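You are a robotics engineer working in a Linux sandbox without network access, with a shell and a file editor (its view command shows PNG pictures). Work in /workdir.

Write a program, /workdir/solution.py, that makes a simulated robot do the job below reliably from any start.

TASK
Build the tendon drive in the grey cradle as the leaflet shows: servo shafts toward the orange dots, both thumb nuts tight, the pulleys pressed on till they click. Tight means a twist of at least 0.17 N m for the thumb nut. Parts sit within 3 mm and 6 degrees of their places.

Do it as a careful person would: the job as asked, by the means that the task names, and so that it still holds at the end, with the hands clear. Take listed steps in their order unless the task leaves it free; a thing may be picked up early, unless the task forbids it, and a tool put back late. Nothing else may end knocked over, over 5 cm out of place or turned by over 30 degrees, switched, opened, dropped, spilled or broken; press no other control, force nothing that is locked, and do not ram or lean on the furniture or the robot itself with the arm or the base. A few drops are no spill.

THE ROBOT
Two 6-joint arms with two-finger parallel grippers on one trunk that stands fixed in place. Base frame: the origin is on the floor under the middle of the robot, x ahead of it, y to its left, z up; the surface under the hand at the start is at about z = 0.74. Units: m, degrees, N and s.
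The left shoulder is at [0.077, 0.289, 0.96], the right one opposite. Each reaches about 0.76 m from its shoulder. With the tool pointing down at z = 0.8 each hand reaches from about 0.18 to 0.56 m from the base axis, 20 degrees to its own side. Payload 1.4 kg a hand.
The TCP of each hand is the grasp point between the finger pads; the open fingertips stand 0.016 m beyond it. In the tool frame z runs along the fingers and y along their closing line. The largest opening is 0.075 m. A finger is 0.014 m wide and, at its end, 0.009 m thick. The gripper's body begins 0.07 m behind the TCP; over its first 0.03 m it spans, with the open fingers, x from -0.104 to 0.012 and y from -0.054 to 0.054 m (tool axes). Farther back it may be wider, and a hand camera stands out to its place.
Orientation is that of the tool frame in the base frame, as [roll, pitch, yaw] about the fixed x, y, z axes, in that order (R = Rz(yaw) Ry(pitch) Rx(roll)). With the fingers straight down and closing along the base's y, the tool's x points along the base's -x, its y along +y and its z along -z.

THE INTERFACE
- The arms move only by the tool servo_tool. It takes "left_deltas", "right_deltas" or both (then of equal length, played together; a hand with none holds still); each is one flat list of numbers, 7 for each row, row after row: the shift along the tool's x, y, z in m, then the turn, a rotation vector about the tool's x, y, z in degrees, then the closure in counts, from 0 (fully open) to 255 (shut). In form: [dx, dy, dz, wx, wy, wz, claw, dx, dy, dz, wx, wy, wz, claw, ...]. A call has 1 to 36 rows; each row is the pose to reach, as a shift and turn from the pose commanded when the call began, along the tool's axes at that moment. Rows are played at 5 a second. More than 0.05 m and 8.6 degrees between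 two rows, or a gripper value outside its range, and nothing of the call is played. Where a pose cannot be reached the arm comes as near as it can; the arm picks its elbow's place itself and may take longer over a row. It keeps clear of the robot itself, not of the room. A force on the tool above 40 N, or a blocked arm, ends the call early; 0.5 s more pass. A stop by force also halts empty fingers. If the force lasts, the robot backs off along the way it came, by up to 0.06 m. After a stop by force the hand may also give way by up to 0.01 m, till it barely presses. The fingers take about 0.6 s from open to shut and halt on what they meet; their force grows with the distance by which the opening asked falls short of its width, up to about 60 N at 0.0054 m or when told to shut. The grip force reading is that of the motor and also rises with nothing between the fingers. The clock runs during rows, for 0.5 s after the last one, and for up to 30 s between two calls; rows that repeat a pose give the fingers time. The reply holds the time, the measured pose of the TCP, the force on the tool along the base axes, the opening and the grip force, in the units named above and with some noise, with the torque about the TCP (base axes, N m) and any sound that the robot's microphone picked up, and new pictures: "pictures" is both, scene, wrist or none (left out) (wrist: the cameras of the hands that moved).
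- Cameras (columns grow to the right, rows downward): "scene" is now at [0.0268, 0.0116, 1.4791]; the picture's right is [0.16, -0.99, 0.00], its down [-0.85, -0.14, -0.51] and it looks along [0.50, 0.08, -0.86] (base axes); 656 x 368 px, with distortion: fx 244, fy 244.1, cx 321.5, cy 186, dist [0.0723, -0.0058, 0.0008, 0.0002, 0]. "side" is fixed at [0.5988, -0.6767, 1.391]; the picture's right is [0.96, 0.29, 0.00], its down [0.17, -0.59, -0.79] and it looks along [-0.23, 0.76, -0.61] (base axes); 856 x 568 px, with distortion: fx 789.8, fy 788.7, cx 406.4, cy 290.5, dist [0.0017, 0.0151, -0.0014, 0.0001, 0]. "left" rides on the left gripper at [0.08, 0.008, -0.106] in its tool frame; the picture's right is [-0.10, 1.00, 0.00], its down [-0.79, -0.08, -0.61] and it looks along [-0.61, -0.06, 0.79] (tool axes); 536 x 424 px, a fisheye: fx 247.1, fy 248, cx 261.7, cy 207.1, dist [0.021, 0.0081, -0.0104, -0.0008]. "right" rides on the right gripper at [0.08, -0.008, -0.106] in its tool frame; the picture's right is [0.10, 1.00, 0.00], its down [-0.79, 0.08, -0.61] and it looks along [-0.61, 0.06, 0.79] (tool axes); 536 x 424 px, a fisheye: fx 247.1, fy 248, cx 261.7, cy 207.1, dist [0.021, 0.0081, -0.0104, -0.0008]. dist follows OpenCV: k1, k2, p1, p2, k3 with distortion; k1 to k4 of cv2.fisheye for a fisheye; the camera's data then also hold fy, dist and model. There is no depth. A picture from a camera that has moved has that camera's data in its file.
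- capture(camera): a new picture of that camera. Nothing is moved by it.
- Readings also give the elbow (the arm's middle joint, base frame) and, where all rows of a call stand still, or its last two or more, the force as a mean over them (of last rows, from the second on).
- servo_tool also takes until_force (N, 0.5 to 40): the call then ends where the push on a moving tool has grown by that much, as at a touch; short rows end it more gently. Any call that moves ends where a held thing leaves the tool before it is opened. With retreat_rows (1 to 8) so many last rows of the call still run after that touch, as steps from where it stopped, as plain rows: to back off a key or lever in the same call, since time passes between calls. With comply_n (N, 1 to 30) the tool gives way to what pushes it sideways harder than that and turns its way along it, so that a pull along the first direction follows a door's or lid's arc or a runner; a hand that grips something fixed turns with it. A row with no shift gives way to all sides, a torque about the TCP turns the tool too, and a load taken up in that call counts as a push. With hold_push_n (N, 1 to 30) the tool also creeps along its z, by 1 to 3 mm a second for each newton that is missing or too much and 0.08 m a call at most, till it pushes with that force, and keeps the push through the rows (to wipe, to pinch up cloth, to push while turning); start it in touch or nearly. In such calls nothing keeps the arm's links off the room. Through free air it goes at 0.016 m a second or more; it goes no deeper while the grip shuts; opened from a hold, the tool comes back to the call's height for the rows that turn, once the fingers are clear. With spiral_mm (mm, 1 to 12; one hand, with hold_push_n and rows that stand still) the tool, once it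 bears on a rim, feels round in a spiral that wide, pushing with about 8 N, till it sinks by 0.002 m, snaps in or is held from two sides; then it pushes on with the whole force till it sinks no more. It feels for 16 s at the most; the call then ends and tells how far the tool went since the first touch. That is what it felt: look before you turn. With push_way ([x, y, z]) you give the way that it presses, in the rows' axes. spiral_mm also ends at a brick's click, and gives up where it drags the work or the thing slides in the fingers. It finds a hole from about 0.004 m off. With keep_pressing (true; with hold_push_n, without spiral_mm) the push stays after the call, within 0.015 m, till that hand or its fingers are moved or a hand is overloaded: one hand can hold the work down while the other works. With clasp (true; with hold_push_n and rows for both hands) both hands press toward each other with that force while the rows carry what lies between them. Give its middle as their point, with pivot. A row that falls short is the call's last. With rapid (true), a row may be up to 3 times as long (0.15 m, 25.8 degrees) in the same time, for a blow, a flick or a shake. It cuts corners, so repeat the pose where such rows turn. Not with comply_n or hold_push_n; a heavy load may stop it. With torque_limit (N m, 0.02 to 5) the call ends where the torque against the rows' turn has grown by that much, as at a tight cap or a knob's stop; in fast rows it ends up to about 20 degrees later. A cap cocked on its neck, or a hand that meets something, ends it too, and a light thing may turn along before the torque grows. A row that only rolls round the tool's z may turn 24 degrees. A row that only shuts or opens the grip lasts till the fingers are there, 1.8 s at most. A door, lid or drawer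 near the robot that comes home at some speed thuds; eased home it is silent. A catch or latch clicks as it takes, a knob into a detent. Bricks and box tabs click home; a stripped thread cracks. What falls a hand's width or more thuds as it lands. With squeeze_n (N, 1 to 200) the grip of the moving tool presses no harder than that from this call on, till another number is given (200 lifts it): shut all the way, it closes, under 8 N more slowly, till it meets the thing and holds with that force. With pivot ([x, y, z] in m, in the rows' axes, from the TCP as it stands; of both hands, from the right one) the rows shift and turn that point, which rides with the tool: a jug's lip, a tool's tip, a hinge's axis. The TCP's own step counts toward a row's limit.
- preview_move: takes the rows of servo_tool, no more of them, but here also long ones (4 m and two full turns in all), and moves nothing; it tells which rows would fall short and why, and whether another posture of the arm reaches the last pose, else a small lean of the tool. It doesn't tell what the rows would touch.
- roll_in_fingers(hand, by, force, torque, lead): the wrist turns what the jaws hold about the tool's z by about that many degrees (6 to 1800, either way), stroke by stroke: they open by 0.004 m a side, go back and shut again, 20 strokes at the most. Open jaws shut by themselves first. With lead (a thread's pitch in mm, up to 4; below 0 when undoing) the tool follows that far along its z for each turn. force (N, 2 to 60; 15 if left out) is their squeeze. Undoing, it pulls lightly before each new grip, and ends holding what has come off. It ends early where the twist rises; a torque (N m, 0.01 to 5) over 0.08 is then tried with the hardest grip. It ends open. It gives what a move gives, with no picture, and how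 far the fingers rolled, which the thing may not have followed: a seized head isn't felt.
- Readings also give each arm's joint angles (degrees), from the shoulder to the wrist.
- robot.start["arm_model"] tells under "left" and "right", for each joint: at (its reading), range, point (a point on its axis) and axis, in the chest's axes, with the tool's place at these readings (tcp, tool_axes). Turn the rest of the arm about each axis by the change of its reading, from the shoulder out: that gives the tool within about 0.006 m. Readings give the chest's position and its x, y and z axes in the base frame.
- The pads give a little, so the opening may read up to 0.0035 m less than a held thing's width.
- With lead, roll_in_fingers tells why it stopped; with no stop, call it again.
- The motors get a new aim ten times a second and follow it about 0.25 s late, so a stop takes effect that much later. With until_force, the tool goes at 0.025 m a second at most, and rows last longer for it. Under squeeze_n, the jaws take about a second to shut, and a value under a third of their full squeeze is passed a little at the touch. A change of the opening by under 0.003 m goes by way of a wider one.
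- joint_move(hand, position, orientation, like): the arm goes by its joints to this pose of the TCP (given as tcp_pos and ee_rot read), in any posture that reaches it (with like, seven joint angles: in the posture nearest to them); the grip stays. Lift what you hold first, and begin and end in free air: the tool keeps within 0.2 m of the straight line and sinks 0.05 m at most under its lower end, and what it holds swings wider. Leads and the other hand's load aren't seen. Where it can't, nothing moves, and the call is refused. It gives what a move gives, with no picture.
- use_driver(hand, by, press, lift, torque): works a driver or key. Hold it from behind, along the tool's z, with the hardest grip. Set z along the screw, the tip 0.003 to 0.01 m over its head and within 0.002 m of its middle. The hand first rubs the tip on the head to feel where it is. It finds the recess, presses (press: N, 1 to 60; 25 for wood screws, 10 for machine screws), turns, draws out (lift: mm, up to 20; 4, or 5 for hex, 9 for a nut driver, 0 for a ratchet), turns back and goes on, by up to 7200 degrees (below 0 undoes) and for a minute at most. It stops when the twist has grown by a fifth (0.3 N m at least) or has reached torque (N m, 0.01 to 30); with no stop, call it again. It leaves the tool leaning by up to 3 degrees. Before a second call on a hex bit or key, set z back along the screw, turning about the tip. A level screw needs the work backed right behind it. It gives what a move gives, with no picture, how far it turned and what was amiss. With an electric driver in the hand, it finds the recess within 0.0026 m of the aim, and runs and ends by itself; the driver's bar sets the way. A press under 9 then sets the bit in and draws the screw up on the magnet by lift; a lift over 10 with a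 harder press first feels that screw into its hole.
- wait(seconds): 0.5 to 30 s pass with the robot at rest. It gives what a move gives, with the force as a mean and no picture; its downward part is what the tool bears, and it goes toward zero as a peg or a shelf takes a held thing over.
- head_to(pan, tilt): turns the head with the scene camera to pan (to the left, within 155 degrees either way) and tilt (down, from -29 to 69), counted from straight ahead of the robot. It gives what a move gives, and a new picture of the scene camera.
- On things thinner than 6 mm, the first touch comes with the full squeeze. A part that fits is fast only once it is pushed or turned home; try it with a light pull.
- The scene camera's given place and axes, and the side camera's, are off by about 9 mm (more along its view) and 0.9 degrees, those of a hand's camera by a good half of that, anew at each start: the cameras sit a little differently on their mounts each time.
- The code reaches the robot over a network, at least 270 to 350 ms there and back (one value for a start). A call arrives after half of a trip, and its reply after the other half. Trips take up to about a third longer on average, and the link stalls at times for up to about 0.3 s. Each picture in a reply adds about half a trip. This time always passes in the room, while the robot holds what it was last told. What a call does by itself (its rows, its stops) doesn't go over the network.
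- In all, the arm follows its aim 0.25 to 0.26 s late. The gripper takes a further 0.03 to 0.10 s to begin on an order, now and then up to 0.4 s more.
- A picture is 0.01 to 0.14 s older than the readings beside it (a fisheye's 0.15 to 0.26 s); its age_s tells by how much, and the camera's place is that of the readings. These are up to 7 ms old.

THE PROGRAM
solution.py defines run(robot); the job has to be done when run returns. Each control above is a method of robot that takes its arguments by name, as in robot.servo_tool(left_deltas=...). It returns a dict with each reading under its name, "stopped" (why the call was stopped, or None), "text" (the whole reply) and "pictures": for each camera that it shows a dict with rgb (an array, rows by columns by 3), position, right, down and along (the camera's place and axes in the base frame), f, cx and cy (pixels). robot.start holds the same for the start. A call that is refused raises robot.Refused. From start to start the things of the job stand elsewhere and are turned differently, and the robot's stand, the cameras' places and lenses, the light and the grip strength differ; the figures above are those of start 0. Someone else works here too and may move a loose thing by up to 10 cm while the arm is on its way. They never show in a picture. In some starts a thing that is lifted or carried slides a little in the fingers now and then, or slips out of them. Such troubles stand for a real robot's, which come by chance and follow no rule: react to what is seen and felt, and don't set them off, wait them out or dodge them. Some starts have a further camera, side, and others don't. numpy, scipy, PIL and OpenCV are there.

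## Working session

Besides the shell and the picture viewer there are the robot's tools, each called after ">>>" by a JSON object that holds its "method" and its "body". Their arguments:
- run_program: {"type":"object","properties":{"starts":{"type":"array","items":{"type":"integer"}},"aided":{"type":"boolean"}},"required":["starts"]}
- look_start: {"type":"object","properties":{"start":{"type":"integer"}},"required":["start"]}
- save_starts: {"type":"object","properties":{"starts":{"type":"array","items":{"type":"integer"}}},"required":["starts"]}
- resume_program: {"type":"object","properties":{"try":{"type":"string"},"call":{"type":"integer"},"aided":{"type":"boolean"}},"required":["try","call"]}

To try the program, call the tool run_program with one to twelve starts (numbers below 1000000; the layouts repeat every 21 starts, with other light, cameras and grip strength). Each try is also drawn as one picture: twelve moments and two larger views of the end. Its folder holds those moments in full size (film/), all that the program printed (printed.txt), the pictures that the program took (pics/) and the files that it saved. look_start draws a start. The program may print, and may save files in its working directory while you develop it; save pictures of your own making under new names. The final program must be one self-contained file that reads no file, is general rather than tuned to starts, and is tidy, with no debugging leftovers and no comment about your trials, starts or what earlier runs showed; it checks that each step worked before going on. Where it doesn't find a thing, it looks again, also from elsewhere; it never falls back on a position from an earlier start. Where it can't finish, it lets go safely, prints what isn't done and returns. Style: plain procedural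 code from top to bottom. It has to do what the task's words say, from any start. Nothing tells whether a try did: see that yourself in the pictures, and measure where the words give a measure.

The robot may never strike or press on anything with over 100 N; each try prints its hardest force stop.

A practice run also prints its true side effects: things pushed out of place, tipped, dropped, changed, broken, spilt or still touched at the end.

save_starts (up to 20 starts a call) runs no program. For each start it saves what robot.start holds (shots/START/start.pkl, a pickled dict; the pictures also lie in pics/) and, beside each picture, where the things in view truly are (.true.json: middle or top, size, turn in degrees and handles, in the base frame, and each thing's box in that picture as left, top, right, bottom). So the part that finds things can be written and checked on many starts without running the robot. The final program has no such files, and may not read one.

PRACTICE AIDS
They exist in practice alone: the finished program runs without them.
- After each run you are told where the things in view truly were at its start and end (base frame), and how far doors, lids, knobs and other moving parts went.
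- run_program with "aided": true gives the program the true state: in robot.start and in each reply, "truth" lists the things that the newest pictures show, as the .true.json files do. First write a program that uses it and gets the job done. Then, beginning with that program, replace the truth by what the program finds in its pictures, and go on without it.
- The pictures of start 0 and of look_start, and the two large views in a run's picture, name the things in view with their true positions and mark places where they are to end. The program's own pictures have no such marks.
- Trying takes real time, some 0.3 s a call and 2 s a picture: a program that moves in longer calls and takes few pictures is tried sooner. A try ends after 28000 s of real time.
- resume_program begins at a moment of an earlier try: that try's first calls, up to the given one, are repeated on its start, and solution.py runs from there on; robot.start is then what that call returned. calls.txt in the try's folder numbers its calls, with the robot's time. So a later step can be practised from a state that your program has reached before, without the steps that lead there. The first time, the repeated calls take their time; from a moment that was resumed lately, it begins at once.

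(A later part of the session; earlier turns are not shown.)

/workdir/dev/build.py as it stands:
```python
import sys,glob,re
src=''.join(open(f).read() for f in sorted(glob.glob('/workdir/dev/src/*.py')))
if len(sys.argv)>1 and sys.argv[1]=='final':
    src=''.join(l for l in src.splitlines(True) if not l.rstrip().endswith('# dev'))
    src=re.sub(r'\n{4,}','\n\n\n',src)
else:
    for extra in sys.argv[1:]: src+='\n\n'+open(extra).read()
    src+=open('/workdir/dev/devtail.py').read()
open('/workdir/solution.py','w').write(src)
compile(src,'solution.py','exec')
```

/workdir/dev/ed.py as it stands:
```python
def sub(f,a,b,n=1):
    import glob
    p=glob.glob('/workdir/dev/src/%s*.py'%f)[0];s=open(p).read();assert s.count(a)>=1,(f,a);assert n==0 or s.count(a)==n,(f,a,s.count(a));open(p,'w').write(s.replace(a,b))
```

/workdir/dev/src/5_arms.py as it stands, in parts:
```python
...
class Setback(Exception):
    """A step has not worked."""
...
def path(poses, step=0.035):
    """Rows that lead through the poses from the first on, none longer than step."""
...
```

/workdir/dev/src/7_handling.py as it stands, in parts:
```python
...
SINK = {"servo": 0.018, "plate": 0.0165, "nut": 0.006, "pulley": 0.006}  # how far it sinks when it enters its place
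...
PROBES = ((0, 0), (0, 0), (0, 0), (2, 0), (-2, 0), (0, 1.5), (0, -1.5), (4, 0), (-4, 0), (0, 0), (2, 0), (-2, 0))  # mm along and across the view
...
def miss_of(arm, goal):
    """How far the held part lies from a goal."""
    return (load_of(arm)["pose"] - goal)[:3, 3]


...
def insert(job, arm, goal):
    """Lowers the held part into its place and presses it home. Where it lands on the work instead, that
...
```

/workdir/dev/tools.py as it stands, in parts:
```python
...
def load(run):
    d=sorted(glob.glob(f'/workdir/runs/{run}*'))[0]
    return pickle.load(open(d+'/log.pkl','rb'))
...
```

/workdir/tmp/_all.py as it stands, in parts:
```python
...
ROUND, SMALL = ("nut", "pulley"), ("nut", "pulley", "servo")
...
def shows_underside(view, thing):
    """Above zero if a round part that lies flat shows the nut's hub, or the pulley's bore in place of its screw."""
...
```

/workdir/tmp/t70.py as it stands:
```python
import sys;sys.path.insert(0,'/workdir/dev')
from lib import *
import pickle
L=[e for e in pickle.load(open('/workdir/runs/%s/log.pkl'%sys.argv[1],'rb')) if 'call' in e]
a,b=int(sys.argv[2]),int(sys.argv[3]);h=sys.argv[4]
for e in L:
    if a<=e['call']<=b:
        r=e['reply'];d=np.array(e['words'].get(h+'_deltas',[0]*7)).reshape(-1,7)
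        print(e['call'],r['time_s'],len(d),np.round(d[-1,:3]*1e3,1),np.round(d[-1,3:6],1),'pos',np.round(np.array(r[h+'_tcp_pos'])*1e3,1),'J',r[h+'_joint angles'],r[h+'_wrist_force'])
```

```bash
cd /workdir && python3 dev/sv.py 039_start194 - 0.6 2 239 246; python3 tmp/t70.py 039_start194 238 246 right 2>&1 | cut -c1-220; cat dev/src/4_planning.py
```

```text
238 534.6 5 [-6.8  1.9 32.1] [0.2 0.  3.1] pos [362.7 -24.9 815.7] J [39.1, 45.3, 0.0, 79.2, 54.9, 90.0, 30.6] [0.3, 0.3, 1.2]
239 535.7 1 [-0.  0.  0.] [-0.  0.  0.] pos [362.6 -24.9 815.6] J [39.1, 45.3, 0.0, 79.2, 54.9, 90.0, 30.6] [0.9, -0.3, -0.1]
240 537.5 3 [ 0.6 -2.3 38.6] [ 0.3  0.2 -0.2] pos [361.3 -27.5 779.1] J [39.0, 48.6, 0.0, 82.3, 48.9, 90.1, 30.3] [-2.0, 0.0, 1.1]
241 538.6 2 [-1.2  1.9 -1.3] [-0.2  0.1  0.4] pos [362.3 -26.  778.8] J [39.1, 48.9, 0.0, 81.8, 49.0, 90.0, 30.5] [-1.2, -1.9, 0.7]
242 540.9 7 [ 2.5 -2.4 26. ] [ 0.4  0.1 -0.4] pos [362.1 -25.1 770.1] J [39.3, 50.0, 0.0, 82.0, 47.7, 90.4, 30.6] [-0.9, -0.6, 10.2]
243 542.4 3 [ 2.9 -1.2  3.9] [0.4 0.5 0.1] pos [362.9 -26.1 769.6] J [39.3, 49.9, 0.0, 82.2, 47.5, 90.9, 30.7] [-2.7, -1.6, 9.0]
244 543.8 2 [-0.  0.  0.] [ 0. -0.  0.] pos [363.  -22.9 769.8] J [39.5, 49.9, 0.0, 82.1, 47.1, 90.5, 30.7] [-1.9, -0.4, 9.4]
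245 545.9 6 [ -4.6   5.7 -61.9] [-0.7 -1.5 -0.1] pos [362.6 -22.2 804.9] J [39.6, 46.8, 0.0, 79.2, 53.6, 90.5, 30.8] [0.6, 0.3, -0.8]
246 546.9 1 [-0.  0.  0.] [0. 0. 0.] pos [362.9 -22.5 804.9] J [39.6, 46.8, 0.0, 79.1, 53.6, 90.5, 30.8] [0.7, 0.0, -0.4]


# ---------------------------------------------------------------- choosing grasps

def gripper_points():
    """Points on the gripper, its camera and the wrist in mm: x, y, z, and how far each moves with the opening."""
    points = []
    for z in range(16, -45, -4):
        front, thick = np.interp(-z, (-16, -1, 19, 36, 45), (-6, -16, -32, -49, -62)), np.interp(-z, (-16, 12, 35, 50), (8, 9, 16, 22))
        points += itertools.product(np.linspace(front, 7.5, int(-front / 7) + 3), (0, thick), [z])
    points += itertools.product(np.linspace(-100, 8, 8), (0, 12, 25), [-45])
    fingers = [(x, y * side, z, side / 2) for x, y, z in points for side in (-1, 1)]
    body = itertools.product(np.linspace(-104, 12, 6), np.linspace(-54, 54, 6), [-70], [0])
    camera = [(x, y, z, 0) for x, z in ((70, -113), (80, -106), (86, -101), (97, -116), (107.5, -131.5)) for y in range(-21, 22, 7)]
    wrist = itertools.product((-80, -8), (-36, 36), [-195], [0])
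    return np.array([*fingers, *body, *camera, *wrist], float)


GRIPPER = gripper_points()
HEADROOM = 0.006 * (GRIPPER[:, 2] < -44)  # kept over things by the points that are far from the fingertips
PADS, FINGERTIPS = np.array([0, 0, 0.008]), np.array([0.005, 0, 0.016])
MARGINS = (2, 4, 7, 12, 20)  # room beside the gripper, in mm
LAST_RESORT = 1000
CRAMPED = (np.inf, 2 * LAST_RESORT, 9, 5, 2.5, 1, 0)  # the cost of hitting a thing, of brushing it, and of having each of the margins
HOVER, LOOSE = 0.055, 0.007
STAND_FRONT, STAND_TOP = 0.185, 0.885  # the robot's own stand
STROKE_COST = 600  # for a nut, this over the length of its strokes
TIPPING = 80  # by how much a fallen part is turned toward upright in one move
FAR_GRASPS = (  # for round parts at the end of the reach: tilt, the fingertips' height and how short of the middle the pads are in mm, cost
    (53, 2, 2, 7), (55, 2, 2, 8), (56, 3, 4, 10), (53, 6, 3, 11), (57, 5, 4, 13), (50, 8, 4, 14), (54, 8.5, 4, 16), (58, 8, 4, 17))
SPINS = np.array([frame(turn=yawed(angle)) for angle in range(0, 360, 10)])


def gripper_at(poses, gap):
    """The gripper's points for a tool pose, or for a stack of them."""
    points = GRIPPER[:, :3] / 1e3 + np.outer(GRIPPER[:, 3], [0, gap, 0])
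    return points @ np.swapaxes(poses[..., :3, :3], -1, -2) + poses[..., None, :3, 3]


def grasp_at(heading, tilt, place, lowest, roll=0.0):
    """The tool's pose on a thing, with the pads at a place and their lowest corner at a height."""
    turn = tool_turn(heading, tilt, roll)
    return frame([*(place - (turn @ PADS)[:2]), lowest - 0.016 * turn[2, 2] + 0.007 * abs(turn[2, 0])], turn)


@functools.cache
def grasps_for(kind, fall):
    """For each way to hold a part: the tool's pose on it, the skew with which the tool comes to it, the width there,
    the opening to come with, the cost, and whether the part can be fitted so or only be put somewhere better."""
    if any(fall):
        lie, size = lying(kind, fall), BOUNDS[kind]["hi"] * [2, 2, 1]
        *place, height = carry(lie, [0, 0, 0.0287 if kind == "servo" else 0.007])
        ways = [(fall[0], size[0 if fall[0] else 1])] + [(90, size[2])] * (fall == ON_EDGE)
        rows = [(inv(lie) @ grasp_at(heading + turn, tilt, place, max(0.002, height - 0.011, tilt / 1e3 - 0.051)), 0, width, width + 0.014,
                 abs(tilt - 10) / 20, False) for turn, width in ways for heading in (0, 180) for tilt in np.arange(-32, 59, 3)]
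        rows += [(inv(lie) @ grasp_at(heading, tilt, carry(lie, [-0.009, 0, 0.0192])[:2], 0.004), 0, 0.036, 0.048, 5, False)
                 for heading in (0, 180) for tilt in range(-20, 21, 10) if fall[0]]
    elif kind == "servo":
        rows = [(grasp_at(heading, tilt, (0, 0), 0.0215), 0, 0.0196, 0.034, tilt / 12, tilt <= 35) for heading in (0, 180) for tilt in range(0, 56, 5)]
        rows += [(grasp_at(heading, tilt, (0, 0), 0.0215), 0, 0.054, 0.068, 3 + tilt / 12, False) for heading in (90, 270) for tilt in range(0, 56, 5)]
        rows += [(grasp_at(90 - 90 * end, 55, (-0.012 * end, 0), 0.0215), skew, 0.0196, 0.04, 9 + abs(skew) / 3, False)
                 for end in (-1, 1) for skew in (-14, 0, 14)]
    elif kind == "plate":
        levels = [(-0.004, 0, 0), (0.0001, 0, 1), (-0.002, -12, 30), (-0.002, 12, 30)]
        levels += [(-0.005 - abs(roll) / 12e3, roll, abs(roll) / 2) for roll in (-12, -8, -4, 4, 8, 12)]
        rows = [(grasp_at(90 * end, tilt, (0, along / 1e3), lowest, roll), 0, 0.0468, 0.06,
                 cost + tilt ** 2 / 500 + abs(along) / 10 + 10 * (abs(along) == 90), tilt <= 40 and abs(along) <= 40 and cost < 30)
                for end in (-1, 1) for tilt in range(-20, 51, 10) for along in (*range(-40, 41, 10), -84 * end, -90, 90) for lowest, roll, cost in levels]
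    else:
        width, lowest = 2 * BOUNDS[kind]["hi"][0], 0.003 if kind == "nut" else 0.002
        rows = [(grasp_at(0, tilt, (0, 0), lowest), 0, width, width + 0.014, tilt / 8, tilt <= 30) for tilt in range(0, 51, 5)]
        rows += [(frame(turn=yawed(heading)) @ grasp_at(0, tilt, (-short / 1e3, 0), low / 1e3), 0, width, width + 0.014, cost, False)
                 for tilt, low, short, cost in FAR_GRASPS for heading in (0, 5)]
    grasps = dict(zip(("pose", "skew", "width", "gap", "cost", "fits"), map(np.array, zip(*rows))))
    return dict(grasps, approach=np.array([spun(pose, carry(pose, PADS), skew) for pose, skew in zip(grasps["pose"], grasps["skew"])]))


def cells_of(points):
    return ((points[..., :2] - GRID[0, 0, :2] + STEP / 2) * 1e3)[..., ::-1]


def relief_of(ground, things):
    """A map of the height of all that stands on the table, a pixel to a mm."""
    heights = cv2.resize(ground, None, fx=STEP * 1e3, fy=STEP * 1e3, interpolation=cv2.INTER_NEAREST)
    solids = [carry(thing["pose"], outline([shape], np.ones(3), 0.002)[0]) for thing in things for shape in SHAPES[thing["kind"]]]
    for points in sorted(solids, key=lambda points: points[:, 2].max()):
        cv2.fillConvexPoly(heights, cv2.convexHull(np.rint(cells_of(points)).astype(np.int32)), points[:, 2].max() - TABLE)
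    return heights


def reliefs_of(ground, things):
    """That map a little too low, and then a little too high and widened by each of the margins."""
    heights = relief_of(ground, things)
    reliefs, heights = [heights - 0.003], np.where(heights > 0.001, heights + 0.002, heights)
    for growth in np.diff((0, *MARGINS)):
        heights = cv2.dilate(heights, cv2.getStructuringElement(cv2.MORPH_ELLIPSE, (2 * growth + 1, 2 * growth + 1)))
        reliefs.append(heights)
    return reliefs


def strain_at(arm, poses):
    """The cost of poses to the joints: infinite beyond a limit, and high where the elbow is so straight that the arm wobbles."""
    joints = joints_for(arm["hand"], poses)
    room = np.minimum(joints - np.maximum(LOW, LOW + arm["offsets"]), HIGH + arm["offsets"] - joints).min(-1)
    return np.where(room > 0, 3 / (1 + np.abs(room) / 4) + np.interp(joints[..., 2], (22, 28, 32, 38, 46), (40, 14, 6, 2.5, 0)), np.inf)


def costs_at(arm, poses, gaps, reliefs, hover=HOVER):
    """How ill the tool comes down to each of a stack of poses; infinite where it can't."""
    costs = (strain_at(arm, poses) + strain_at(arm, raised(poses, hover))) / 2
    for failed in arm["failed"]:
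        costs += 4 * (np.abs((poses - failed) * [1, 1, 1, 15]).max((-1, -2)) < 0.3)
    gaps = np.broadcast_to(gaps, costs.shape)
    for gap in np.unique(gaps):
        some = np.isfinite(costs) & (gaps == gap)
        points = gripper_at(poses[some], gap)
        cells = cells_of(points)
        heights = np.where((points[..., 0] < STAND_FRONT) & (points[..., 2] < STAND_TOP), -1, points[..., 2] - TABLE)
        heights = np.maximum(heights - HEADROOM, np.minimum(heights, 0.001))
        costs[some] += np.take(CRAMPED, sum((heights > pixels_at(relief, cells)).all(-1) for relief in reliefs))
    return costs


def grasp_costs(arm, kind, pose, tools, gaps, reliefs, hover=HOVER):
    """The costs of the tool's poses on a part, by grasp and by spin; only round parts have more than one spin."""
    spins = SPINS if kind in ROUND else SPINS[:1]
    return costs_at(arm, pose @ spins @ tools[:, None], gaps[:, None], reliefs, hover)


def longest_stroke(costs):
    """The spin at which the longest clockwise run of possible spins begins, and its length in degrees."""
    runs = [np.argmax(np.isinf(np.roll(costs[::-1], first + 1))) for first in range(len(costs))]
    return int(np.argmax(runs)), 10 * (max(runs) - 1)


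def fitting_costs(arm, kind, pose, reliefs):
    """Like grasp_costs, for putting a part in its place in the cradle; a nut needs room for long strokes."""
    grasps = grasps_for(kind, UPRIGHT)
    costs = grasp_costs(arm, kind, pose, grasps["pose"], grasps["width"] + LOOSE, reliefs, 0.04) + np.where(grasps["fits"], 0, np.inf)[:, None]
    for row in costs if kind == "nut" else ():
        first, length = longest_stroke(np.where(row < 8, row, np.inf))
        row[:] = np.inf
        row[first] = STROKE_COST / length if length >= 40 else np.inf
    return costs


def best_move(arm, thing, picking, goal, placing):
    """The cheapest grasp to take a thing to a goal with, given the costs at both ends."""
    grasps = grasps_for(thing["kind"], thing["fall"])
    totals = picking.min(1) + placing.min(1) + grasps["cost"]
    best = totals.argmin()
    return {"arm": arm, "thing": thing, "cost": totals[best], "width": grasps["width"][best], "gap": grasps["gap"][best],
            "grasp": grasps["pose"][best], "approach": SPINS[picking[best].argmin()] @ grasps["approach"][best],
            "goal": goal @ SPINS[placing[best].argmin()], "place": None, "ease": placing[best].min()}


def free_spots(job, kind, fall, reliefs):
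    """Some poses for a part on the bare table, clear of all else, from those nearest to the cradle and the robot.
    One that is not upright may roll, and keeps farther from the table's edge."""
    bounds = cv2.dilate(job["ground"], np.ones((31, 31) if any(fall) else (15, 15), np.uint8))
    spots = GRID[::8, ::8][bounds[::8, ::8] == 0]
    distances = np.linalg.norm(spots - job["built"][0]["pose"][:3, 3] + [0.1, 0, 0], axis=1)
    spots = spots[np.argsort(distances)[:(distances < 0.45).sum()]]
    poses = np.array([frame(spot) for spot in spots])[:, None] @ SPINS[::3] @ lying(kind, fall)
    points = points_of(thing_at(kind, np.eye(4)))[::3] @ np.swapaxes(poses[..., :3, :3], -1, -2) + poses[..., None, :3, 3]
    poses = poses[~pixels_at(reliefs[-1], cells_of(points)).any(-1)][:900]
    return poses[::11 if len(poses) > 500 else 5 if len(poses) > 200 else 1]


def plan_move(job, things):
    """The best next move for one of some like things: to its place, or toward upright if it has fallen over,
    or else to a spot from which that can be done."""
    arms, kind, fall = job["arms"], things[0]["kind"], things[0]["fall"]
    standing = without(job["loose"], things[0]) if things[0].get("perched") else job["loose"]
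    grasps, reliefs = grasps_for(kind, fall), reliefs_of(job["ground"], job["built"] + standing)

    def picking_at(pose, reliefs):
        return {arm["hand"]: grasp_costs(arm, kind, pose, grasps["approach"], grasps["gap"], reliefs) for arm in arms}

    def placing_at(arm, pose):
        play_room = REST_HEIGHT if kind == "plate" else 0.004 * any(fall)
        return grasp_costs(arm, kind, raised(pose, play_room), grasps["pose"], grasps["gap"], reliefs)

    def direct_move(thing, picking):
        return min((dict(best_move(arm, thing, picking[arm["hand"]], goal, placing), place=number)
                    for arm, number, goal, placing in ends), key=lambda move: move["cost"])

    if any(fall):
        tipped = np.multiply(fall, max(0, 1 - TIPPING / np.linalg.norm(fall)))
        ends = [(arm, None, goal, placing_at(arm, goal)) for goal in free_spots(job, kind, tipped, reliefs) for arm in arms]
    else:
        goals = {number: job["built"][0]["pose"] @ place for number, place in missing(job, kind).items()}
        ends = [(arm, number, goal, fitting_costs(arm, kind, goal, reliefs)) for number, goal in goals.items() for arm in arms]
    starts = [(thing, picking_at(thing["pose"], reliefs_of(job["ground"], job["built"] + without(job["loose"], thing)))) for thing in things]
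    best = min((direct_move(thing, picking) for thing, picking in starts), key=lambda move: move["cost"])
    for pose in free_spots(job, kind, fall, reliefs) if best["cost"] > 13 else ():
        onward = direct_move(thing_at(kind, pose, fall), picking_at(pose, reliefs))["cost"] + 6
        for arm in arms if onward < best["cost"] else ():
            placing = placing_at(arm, pose)
            for thing, picking in starts:
                move = best_move(arm, thing, picking[arm["hand"]], pose, placing)
                best = min(best, dict(move, cost=move["cost"] / 2 + onward), key=lambda move: move["cost"])
    return best
```

View /workdir/tmp/a.png

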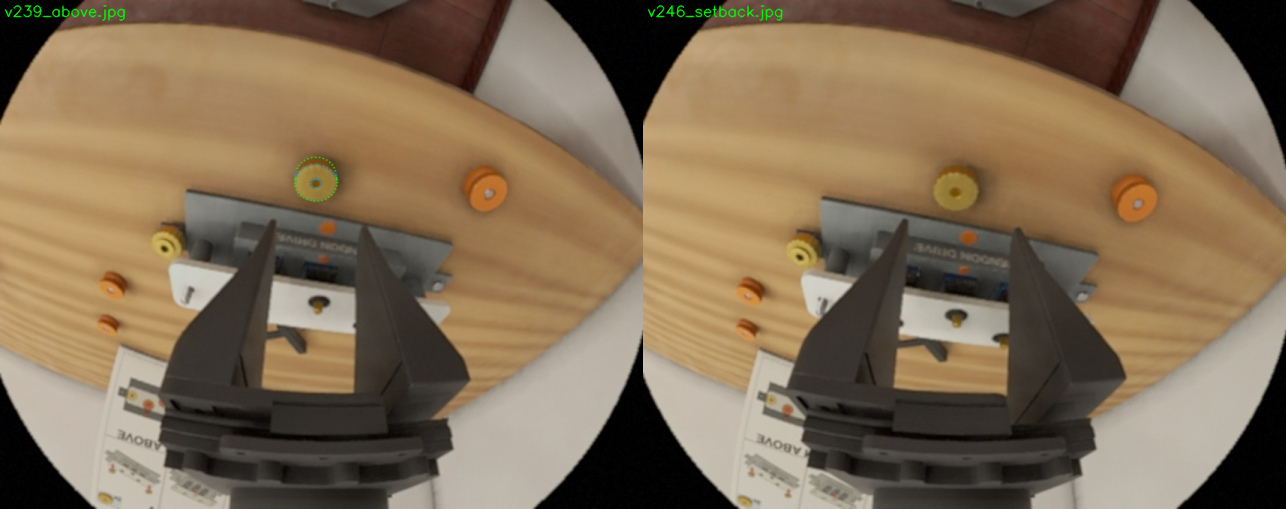

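```bash
cd /workdir && cp -r dev/src dev/src_v039 && python3 - <<'E'
import sys
sys.path.insert(0,'/workdir/dev')
from ed import sub
sub('7','''SINK = {"servo": 0.018, "plate": 0.0165, "nut": 0.006, "pulley": 0.006}  # how far it sinks when it enters its place''',
'''SINK = {"servo": [0.018], "plate": [0.0165], "nut": [], "pulley": [0.006]}  # how far it sinks into its place, if a picture can tell that''')
sub('7','''slides = [0, SINK[load["kind"]]] if load["touched"]''','''slides = [0, *SINK[load["kind"]]] if load["touched"]''')
sub('7','''PROBES = ((0, 0), (0, 0), (0, 0), (2, 0), (-2, 0), (0, 1.5), (0, -1.5), (4, 0), (-4, 0), (0, 0), (2, 0), (-2, 0))  # mm along and across the view
''','''PROBES = [(0, 0), (0, 0), (0, 0), (2, 0), (-2, 0), (0, 1.5), (0, -1.5), (4, 0), (-4, 0), (0, 0), (2, 0), (-2, 0)]  # mm along and across the view
OFF_CENTRE = (0, 4)  # where a nut is sure to land on top of its stud
''')
sub('7','''    tells how low it sits in the fingers, and the camera tells how to aim better."""''','''    tells how low it sits in the fingers, and the camera tells how to aim better. A nut is first landed so on purpose."""''')
sub('7','''    for probe in PROBES:''','''    for probe in [OFF_CENTRE] * (kind == "nut") + PROBES:''')
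sub('7','''        entered = miss_of(arm, goal)[2] < entry - 0.003
''','''        entered = probe != OFF_CENTRE and miss_of(arm, goal)[2] < entry - 0.003
''')
sub('7','''    if seen["share"] < 0.3:
        raise Setback(f"the {kind} is no longer at its place")''','''    if seen["share"] < 0.3:
        job["drops"][kind], job["in vain"][kind] = goal, []
        raise Setback(f"the {kind} is no longer at its place")''')
sub('3','''    if drop is not None or tries[0]["share"] < 0.7:''','''    if drop is not None or tries[0]["share"] < 0.7 or kind in ROUND and shows_underside(view, tries[0]) > 0.1:''')
E
cat dev/src/5_arms.py; cat dev/src/1_geometry.py
```

```text
# ---------------------------------------------------------------- moving an arm

FRICTION = np.array([0.12, 0.38, 0.25, 0.28, 0.13, 0.19])  # by how much each joint trails its command
STIFFNESS = np.radians([75, 75, 75, 11, 11, 11])  # N m for each degree
TRAVEL_HEIGHT = TABLE + 0.08


class Setback(Exception):
    """A step has not worked."""


def read_pose(reply, hand):
    return frame(reply[hand + "_tcp_pos"], Rotation.from_euler("xyz", reply[hand + "_ee_rot"], degrees=True).as_matrix())


def new_arm(robot, hand):
    read = read_pose(robot.start, hand)
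    mount = inv(read) @ view_of(robot.start["pictures"][hand])["pose"]
    return {"robot": robot, "hand": hand, "reply": robot.start, "command": read, "opening": 0.075, "offsets": np.zeros(6),
            "trim": np.eye(4), "mount": mount, "load": None, "parked": False, "clicked": False, "failed": [], "free twist": 0.05}


def as_true(arm, read):
    return arm["trim"] @ pose_at(arm["hand"], joints_for(arm["hand"], read) + arm["offsets"])


def as_read(arm, true):
    return pose_at(arm["hand"], joints_for(arm["hand"], inv(arm["trim"]) @ true) - arm["offsets"])


def tool_of(arm):
    return as_true(arm, read_pose(arm["reply"], arm["hand"]))


def aim_of(arm):
    return as_true(arm, arm["command"])


def gap_of(arm):
    return arm["reply"][arm["hand"] + "_finger_gap"]


def load_of(arm):
    """The held part where it is now."""
    return thing_at(arm["load"]["kind"], tool_of(arm) @ arm["load"]["pose"])


def play(arm, poses, **options):
    """Commands the true poses, one to a row. Tells whether a twist ended it; any other stop is a setback."""
    hand, arm["parked"], count = arm["hand"], False, 7 if options.get("rapid") else 20
    for first in range(0, len(poses), count):
        goals = [as_read(arm, pose) for pose in poses[first:first + count]]
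        steps = [inv(arm["command"]) @ goal for goal in goals]
        rows = [float(value) for step in steps for value in (*step[:3, 3], *np.degrees(rotvec(step)), round(255 - 3400 * arm["opening"]))]
        reply = arm["robot"].servo_tool(**{hand + "_deltas": rows}, **options)
        arm.update(reply=reply, command=goals[-1])
        for noise in re.findall(r"\b(snap|pop)\b", reply["text"]):  # a pulley snaps onto its shaft, and pops if it springs off again
            arm["clicked"] = noise == "snap"
            note("    HEARD", noise)  # dev
        if reply["stopped"] or "out of reach" in reply["text"]:
            arm["command"] = read_pose(reply, hand)
            distance, angle = apart(arm["command"], goals[-1])
            note("    SHORT", mm(distance), round(angle, 1), sound(arm)[1:])  # dev
            if "the torque grew" in reply["text"] or "left the tool" in reply["text"] and not arm["load"]:
                return True
            if reply["stopped"] and "blocked" not in reply["text"] or distance > 0.02 or angle > 5:
                raise Setback(f"the {hand} arm did not get there: {reply['stopped'] or 'out of reach'}")
        if arm["load"] and gap_of(arm) < 0.01:
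            raise Setback(f"the {arm['load']['kind']} has slipped out of the fingers")
    return False


def path(poses, step=0.035):
    """Rows that lead through the poses from the first on, none longer than step."""
    rows = []
    for begin, end in zip(poses, poses[1:]):
        distance, angle = apart(begin, end)
        count = int(max(distance / step, angle / 7)) + 1
        rows += [between(begin, end, (k + 1) / count) for k in range(count)]
    return rows


def go(arm, goal, step=0.035):
    play(arm, path([aim_of(arm), goal], step) + [goal])


def hover_over(arm, pose):
    """The pose from which the tool comes down to a given one; a little nearer the shoulder, where that eases the elbow."""
    way = (shoulder_of(arm["hand"]) - pose[:3, 3]) * [1, 1, 0]
    poses = np.array([frame(HOVER * UP + share * way) @ pose for share in np.linspace(0, 0.03, 7)])
    return poses[np.argmin(strain_at(arm, poses) + 0.15 * np.arange(7))]


def rise(arm, height, to_hover=False):
    """Lifts the tool straight up by a height, or as far as the joints allow; then, if told, on to hover."""
    poses = np.array([raised(tool_of(arm), step) for step in np.linspace(0, height, 9)])
    ends = [poses[np.cumprod(np.isfinite(strain_at(arm, poses[1:]))).sum()]] + [hover_over(arm, poses[0])] * to_hover
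    play(arm, path([aim_of(arm), *ends], 0.015) + ends[-1:])


def open_to(arm, opening):
    arm["opening"] = opening
    play(arm, [aim_of(arm)] * 2)


def grip(arm, force):
    arm["opening"] = 0.0
    play(arm, [tool_of(arm)] * 4, squeeze_n=force)


def steer(arm, goal, step=0.02):
    """Goes straight to a pose, commanding each joint as far beyond it as it will trail."""
    now, wanted, aim = (joints_for(arm["hand"], pose) for pose in (tool_of(arm), goal, aim_of(arm)))
    way = np.sign(wanted - now) * (np.abs(wanted - now) > 0.04)
    go(arm, pose_at(arm["hand"], wanted + np.where(way, way * np.clip(way * (aim - now), FRICTION, 5 * FRICTION), aim - now)), step)


def settle(arm, goal, tolerance=0.001):
    """Steers to a pose in free air till the readings agree with it. Where they stay far off, it begins afresh."""
    for count, way_there in enumerate([steer] * 4 + [go, steer, steer, go]):
        way_there(arm, goal)
        distance, angle = apart(tool_of(arm), goal)
        if distance < tolerance and angle < 0.6 or count > 2 and distance < 0.003:
            break
    note("    settled", count + 1, mm(tool_of(arm)[:3, 3] - goal[:3, 3]), round(angle, 2))  # dev


def bearing(arm, pose, force):
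    """The command with which the soft arm, held up at a pose, presses straight down with a force."""
    joints = joints_for(arm["hand"], pose)
    levers = np.array([(pose_at(arm["hand"], joints + step) - pose)[2] @ [*PADS, 1] for step in 0.01 * np.eye(6)]) / np.radians(0.01)
    return pose_at(arm["hand"], joints - force * levers / STIFFNESS)


def lowest_at(arm, pose):
    """The height of the lowest point of the gripper and of what it holds; over the robot's stand, points count as lower."""
    points = gripper_at(pose, 0.075)
    if arm["load"]:
        bounds = BOUNDS[arm["load"]["kind"]]
        points = np.vstack([points, carry(pose @ arm["load"]["pose"], list(itertools.product(*zip(bounds["lo"], bounds["hi"]))))])
    return (points[:, 2] - (points[:, 0] < STAND_FRONT) * (STAND_TOP - TRAVEL_HEIGHT)).min()


def travel(arm, goal):
    """Goes to a pose by the joints, with the shoulder raised as far as it takes to pass over all things."""
    begin, end = joints_for(arm["hand"], aim_of(arm)), joints_for(arm["hand"], goal)
    distance, angle = apart(aim_of(arm), goal)
    poses = []
    for joints in np.linspace(begin, end, int(max(distance / 0.03, np.abs(end - begin).max() / 6)) + 2) if distance > 0.02 or angle > 12 else ():
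        while lowest_at(arm, pose_at(arm["hand"], joints)) < TRAVEL_HEIGHT:
            joints = joints - [0, 0.3, 0, 0, 0, 0]
        poses.append(pose_at(arm["hand"], joints))
    play(arm, path([aim_of(arm), *poses, goal], 0.045) + [goal])


def park(arm):
    """Takes the arm out of the head camera's way."""
    if not arm["parked"]:
        pose = frame([0.27, 0.3 * SIDE[arm["hand"]], 1.14], tool_turn(0, 38))
        arm["trim"] = np.eye(4)
        travel(arm, as_true(arm, pose))
        turn = Rotation.from_matrix(pose[:3, :3]).as_euler("xyz", degrees=True)
        arm["reply"] = arm["robot"].joint_move(hand=arm["hand"], position=pose[:3, 3].tolist(), orientation=turn.tolist(),
                                               like=list(arm["reply"][arm["hand"] + "_joint angles"]))
        arm["command"], arm["parked"] = pose, True


def look(arm):
    """A picture from the hand's camera, placed where that truly is."""
    play(arm, [aim_of(arm)], pictures="wrist")
    view = dict(view_of(arm["reply"]["pictures"][arm["hand"]]), pose=tool_of(arm) @ arm["mount"], gap=gap_of(arm))
    hide_fingers(view, arm["mount"], view["gap"])
    return view


def look_at_work(job, arm):
    """A picture of the cradle, by which the arm's readings are trimmed."""
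    view, cradle = look(arm), job["built"][0]
    others = job["built"] + job["loose"] + ([load_of(arm)] if arm["load"] else [])
    about = frame([*tool_of(arm)[:2, 3], TABLE + 0.03])
    seen = fit([view], cradle, others, about, (2, 2, 2, 0.5, 0.5, 0.5), WIDE_RADII)
    change = inv(about) @ cradle["pose"] @ inv(seen["pose"]) @ about  # dev
    note("    work", round(seen["share"], 2), mm(change[:3, 3]), np.round(np.degrees(rotvec(change)), 1))  # dev
    if seen["share"] > 0.4:
        arm["trim"] = cradle["pose"] @ inv(seen["pose"]) @ arm["trim"]
    return dict(view, pose=tool_of(arm) @ arm["mount"])


def make_way(job, arm=None):
    """Parks all arms but the given one."""
    for other in without(job["arms"], arm):
        park(other)


def viewpoints(job, arm, point, distance):
    """Tool poses from which the camera sees a point, from the rightmost heading to the leftmost, each as steep as can be."""
    outward, poses = np.degrees(np.arctan2(*(point - shoulder_of(arm["hand"]))[1::-1])), []
    relief = reliefs_of(job["ground"], [])[-1]
    for heading in outward + np.arange(-60, 61, 10):
        choices = [frame(point - distance * turn[:, 2], turn) for turn in (tool_turn(heading, tilt) for tilt in range(5, 56, 5))]
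        choices = np.array([raised(pose, max(0, TRAVEL_HEIGHT + 0.01 - lowest_at(arm, pose))) for pose in choices])
        points = gripper_at(choices, 0.075)
        free = (points[..., 2] - TABLE > pixels_at(relief, cells_of(points))).all(-1)
        poses += list(choices[free & (strain_at(arm, choices) < 2.5)][:1])
    return poses


def look_at(job, point, arm, like):
    """A picture of a point from nearby; if it can be, by the given arm and with the tool turned like a given pose."""
    for distance, arm in itertools.product((0.1, 0.17, 0.26), [arm] + without(job["arms"], arm)):
        poses = viewpoints(job, arm, point, distance)
        if poses:
            make_way(job, arm)
            arm["opening"] = 0.06
            travel(arm, min(poses, key=lambda pose: apart(pose, like)[1]))
            return look(arm)
    return None
"""Builds the tendon drive in its cradle: three servos, the clamp plate, two thumb nuts, three pulleys.

The head camera finds the parts. The hand cameras measure them by fitting their shapes to the edges in the
picture, and the same fits of the cradle tell how far the arms' joints lie from their readings.
Lengths are in m and angles in degrees; shapes are given in mm.
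"""
import functools
import itertools
import re

import cv2
import numpy as np
from scipy.optimize import least_squares
from scipy.spatial.transform import Rotation

TABLE = 0.74
UP = np.array([0.0, 0.0, 1.0])
SIDE = {"left": 1.0, "right": -1.0}


# ---------------------------------------------------------------- poses and the arms' geometry

def rot(vector):
    return cv2.Rodrigues(np.asarray(vector, float))[0]


def rotvec(pose):
    return Rotation.from_matrix(pose[..., :3, :3]).as_rotvec()


def frame(position=(0, 0, 0), turn=np.eye(3)):
    pose = np.eye(4)
    pose[:3, :3] = turn
    pose[:3, 3] = position
    return pose


def inv(pose):
    return np.linalg.inv(pose)


def carry(pose, points):
    return np.asarray(points) @ pose[:3, :3].T + pose[:3, 3]


def yawed(degrees):
    return rot(UP * np.radians(degrees))


def yaw_of(pose):
    return np.degrees(np.arctan2(pose[1, 0], pose[0, 0]))


def raised(pose, height):
    return frame(UP * height) @ pose


def spun(pose, point, degrees):
    """The pose turned about the upright line through a point."""
    return frame(point, yawed(degrees)) @ frame(-np.asarray(point)) @ pose


def apart(one, other):
    """The distance and the angle between two poses."""
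    return np.linalg.norm(one[:3, 3] - other[:3, 3]), np.degrees(np.linalg.norm(rotvec(inv(one) @ other)))


def between(one, other, share):
    return frame(one[:3, 3] + share * (other - one)[:3, 3], one[:3, :3] @ rot(share * rotvec(inv(one) @ other)))


def tool_turn(heading, tilt, roll=0.0):
    """Fingers down, the camera behind them as seen along heading, the tips leaning ahead by tilt."""
    return yawed(heading) @ rot([np.radians(roll), 0, 0]) @ rot([0, -np.radians(tilt), 0]) @ np.diag([-1.0, 1.0, -1.0])


def shoulder_of(hand):
    return np.array([0.06, 0.3 * SIDE[hand], 0.96])


UPPER_ARM, FOREARM, ELBOW_STRAIGHT = 0.264, 0.25224, 13.76
LOW = np.array([-100.0, -85.0, ELBOW_STRAIGHT + 7, -85.0, 12.0, -115.0])
HIGH = np.array([100.0, 115.0, 165.0, 85.5, 168.0, 115.0])


def joints_for(hand, pose):
    """The six joint angles for a tool pose, or for a stack of them; out of reach, the elbow comes out straight."""
    side, x, z = SIDE[hand], pose[..., :3, 0], pose[..., :3, 2]
    wrist = pose[..., :3, 3] - 0.044 * x - 0.1663 * z - shoulder_of(hand)
    swing = np.arctan2(wrist[..., 1], wrist[..., 0])
    out = np.stack([np.cos(swing), np.sin(swing), 0 * swing], -1)
    across = np.cross(UP, out)
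    ahead = np.cross(z, across)
    ahead /= np.linalg.norm(ahead, axis=-1, keepdims=True) + 1e-12
    bend = wrist - 0.074 * np.cross(across, ahead)
    far, high = (bend * out).sum(-1) - 0.02, bend[..., 2]
    elbow = np.arccos(np.clip((far ** 2 + high ** 2 - UPPER_ARM ** 2 - FOREARM ** 2) / (2 * UPPER_ARM * FOREARM), -1, 1))
    shoulder = np.arctan2(far, high) - np.arctan2(FOREARM * np.sin(elbow), UPPER_ARM + FOREARM * np.cos(elbow))
    elbow = elbow + np.radians(ELBOW_STRAIGHT)
    pitch = np.arctan2(-ahead[..., 2], (ahead * out).sum(-1)) - shoulder - elbow + np.pi
    lean = np.pi / 2 + side * np.arcsin(np.clip((z * across).sum(-1), -1, 1))
    roll = side * np.arctan2((np.cross(ahead, x) * z).sum(-1), -(ahead * x).sum(-1))
    return np.degrees(np.stack([-side * swing, shoulder, elbow, pitch, lean, roll], -1))


def pose_at(hand, joints):
    side = SIDE[hand]
    swing, shoulder, elbow, pitch, lean, roll = np.radians(joints)
    out = np.array([np.cos(swing), -side * np.sin(swing), 0.0])
    across = np.array([-out[1], out[0], 0.0])
    fore, level = shoulder + elbow - np.radians(ELBOW_STRAIGHT), shoulder + elbow + pitch - np.pi
    bend = 0.02 * out + UPPER_ARM * (np.sin(shoulder) * out + np.cos(shoulder) * UP) + FOREARM * (np.sin(fore) * out + np.cos(fore) * UP)
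    ahead, down = np.cos(level) * out - np.sin(level) * UP, -np.sin(level) * out - np.cos(level) * UP
    z = np.sin(lean) * down - side * np.cos(lean) * across
    x = side * np.sin(roll) * np.cross(z, ahead) - np.cos(roll) * ahead
    return frame(shoulder_of(hand) + bend + 0.074 * down + 0.044 * x + 0.1663 * z, np.column_stack([x, np.cross(z, x), z]))
```

```bash
cd /workdir && python3 dev/build.py && python3 -c "import ast;ast.parse(open('solution.py').read())"
```

```text
(no output)
```

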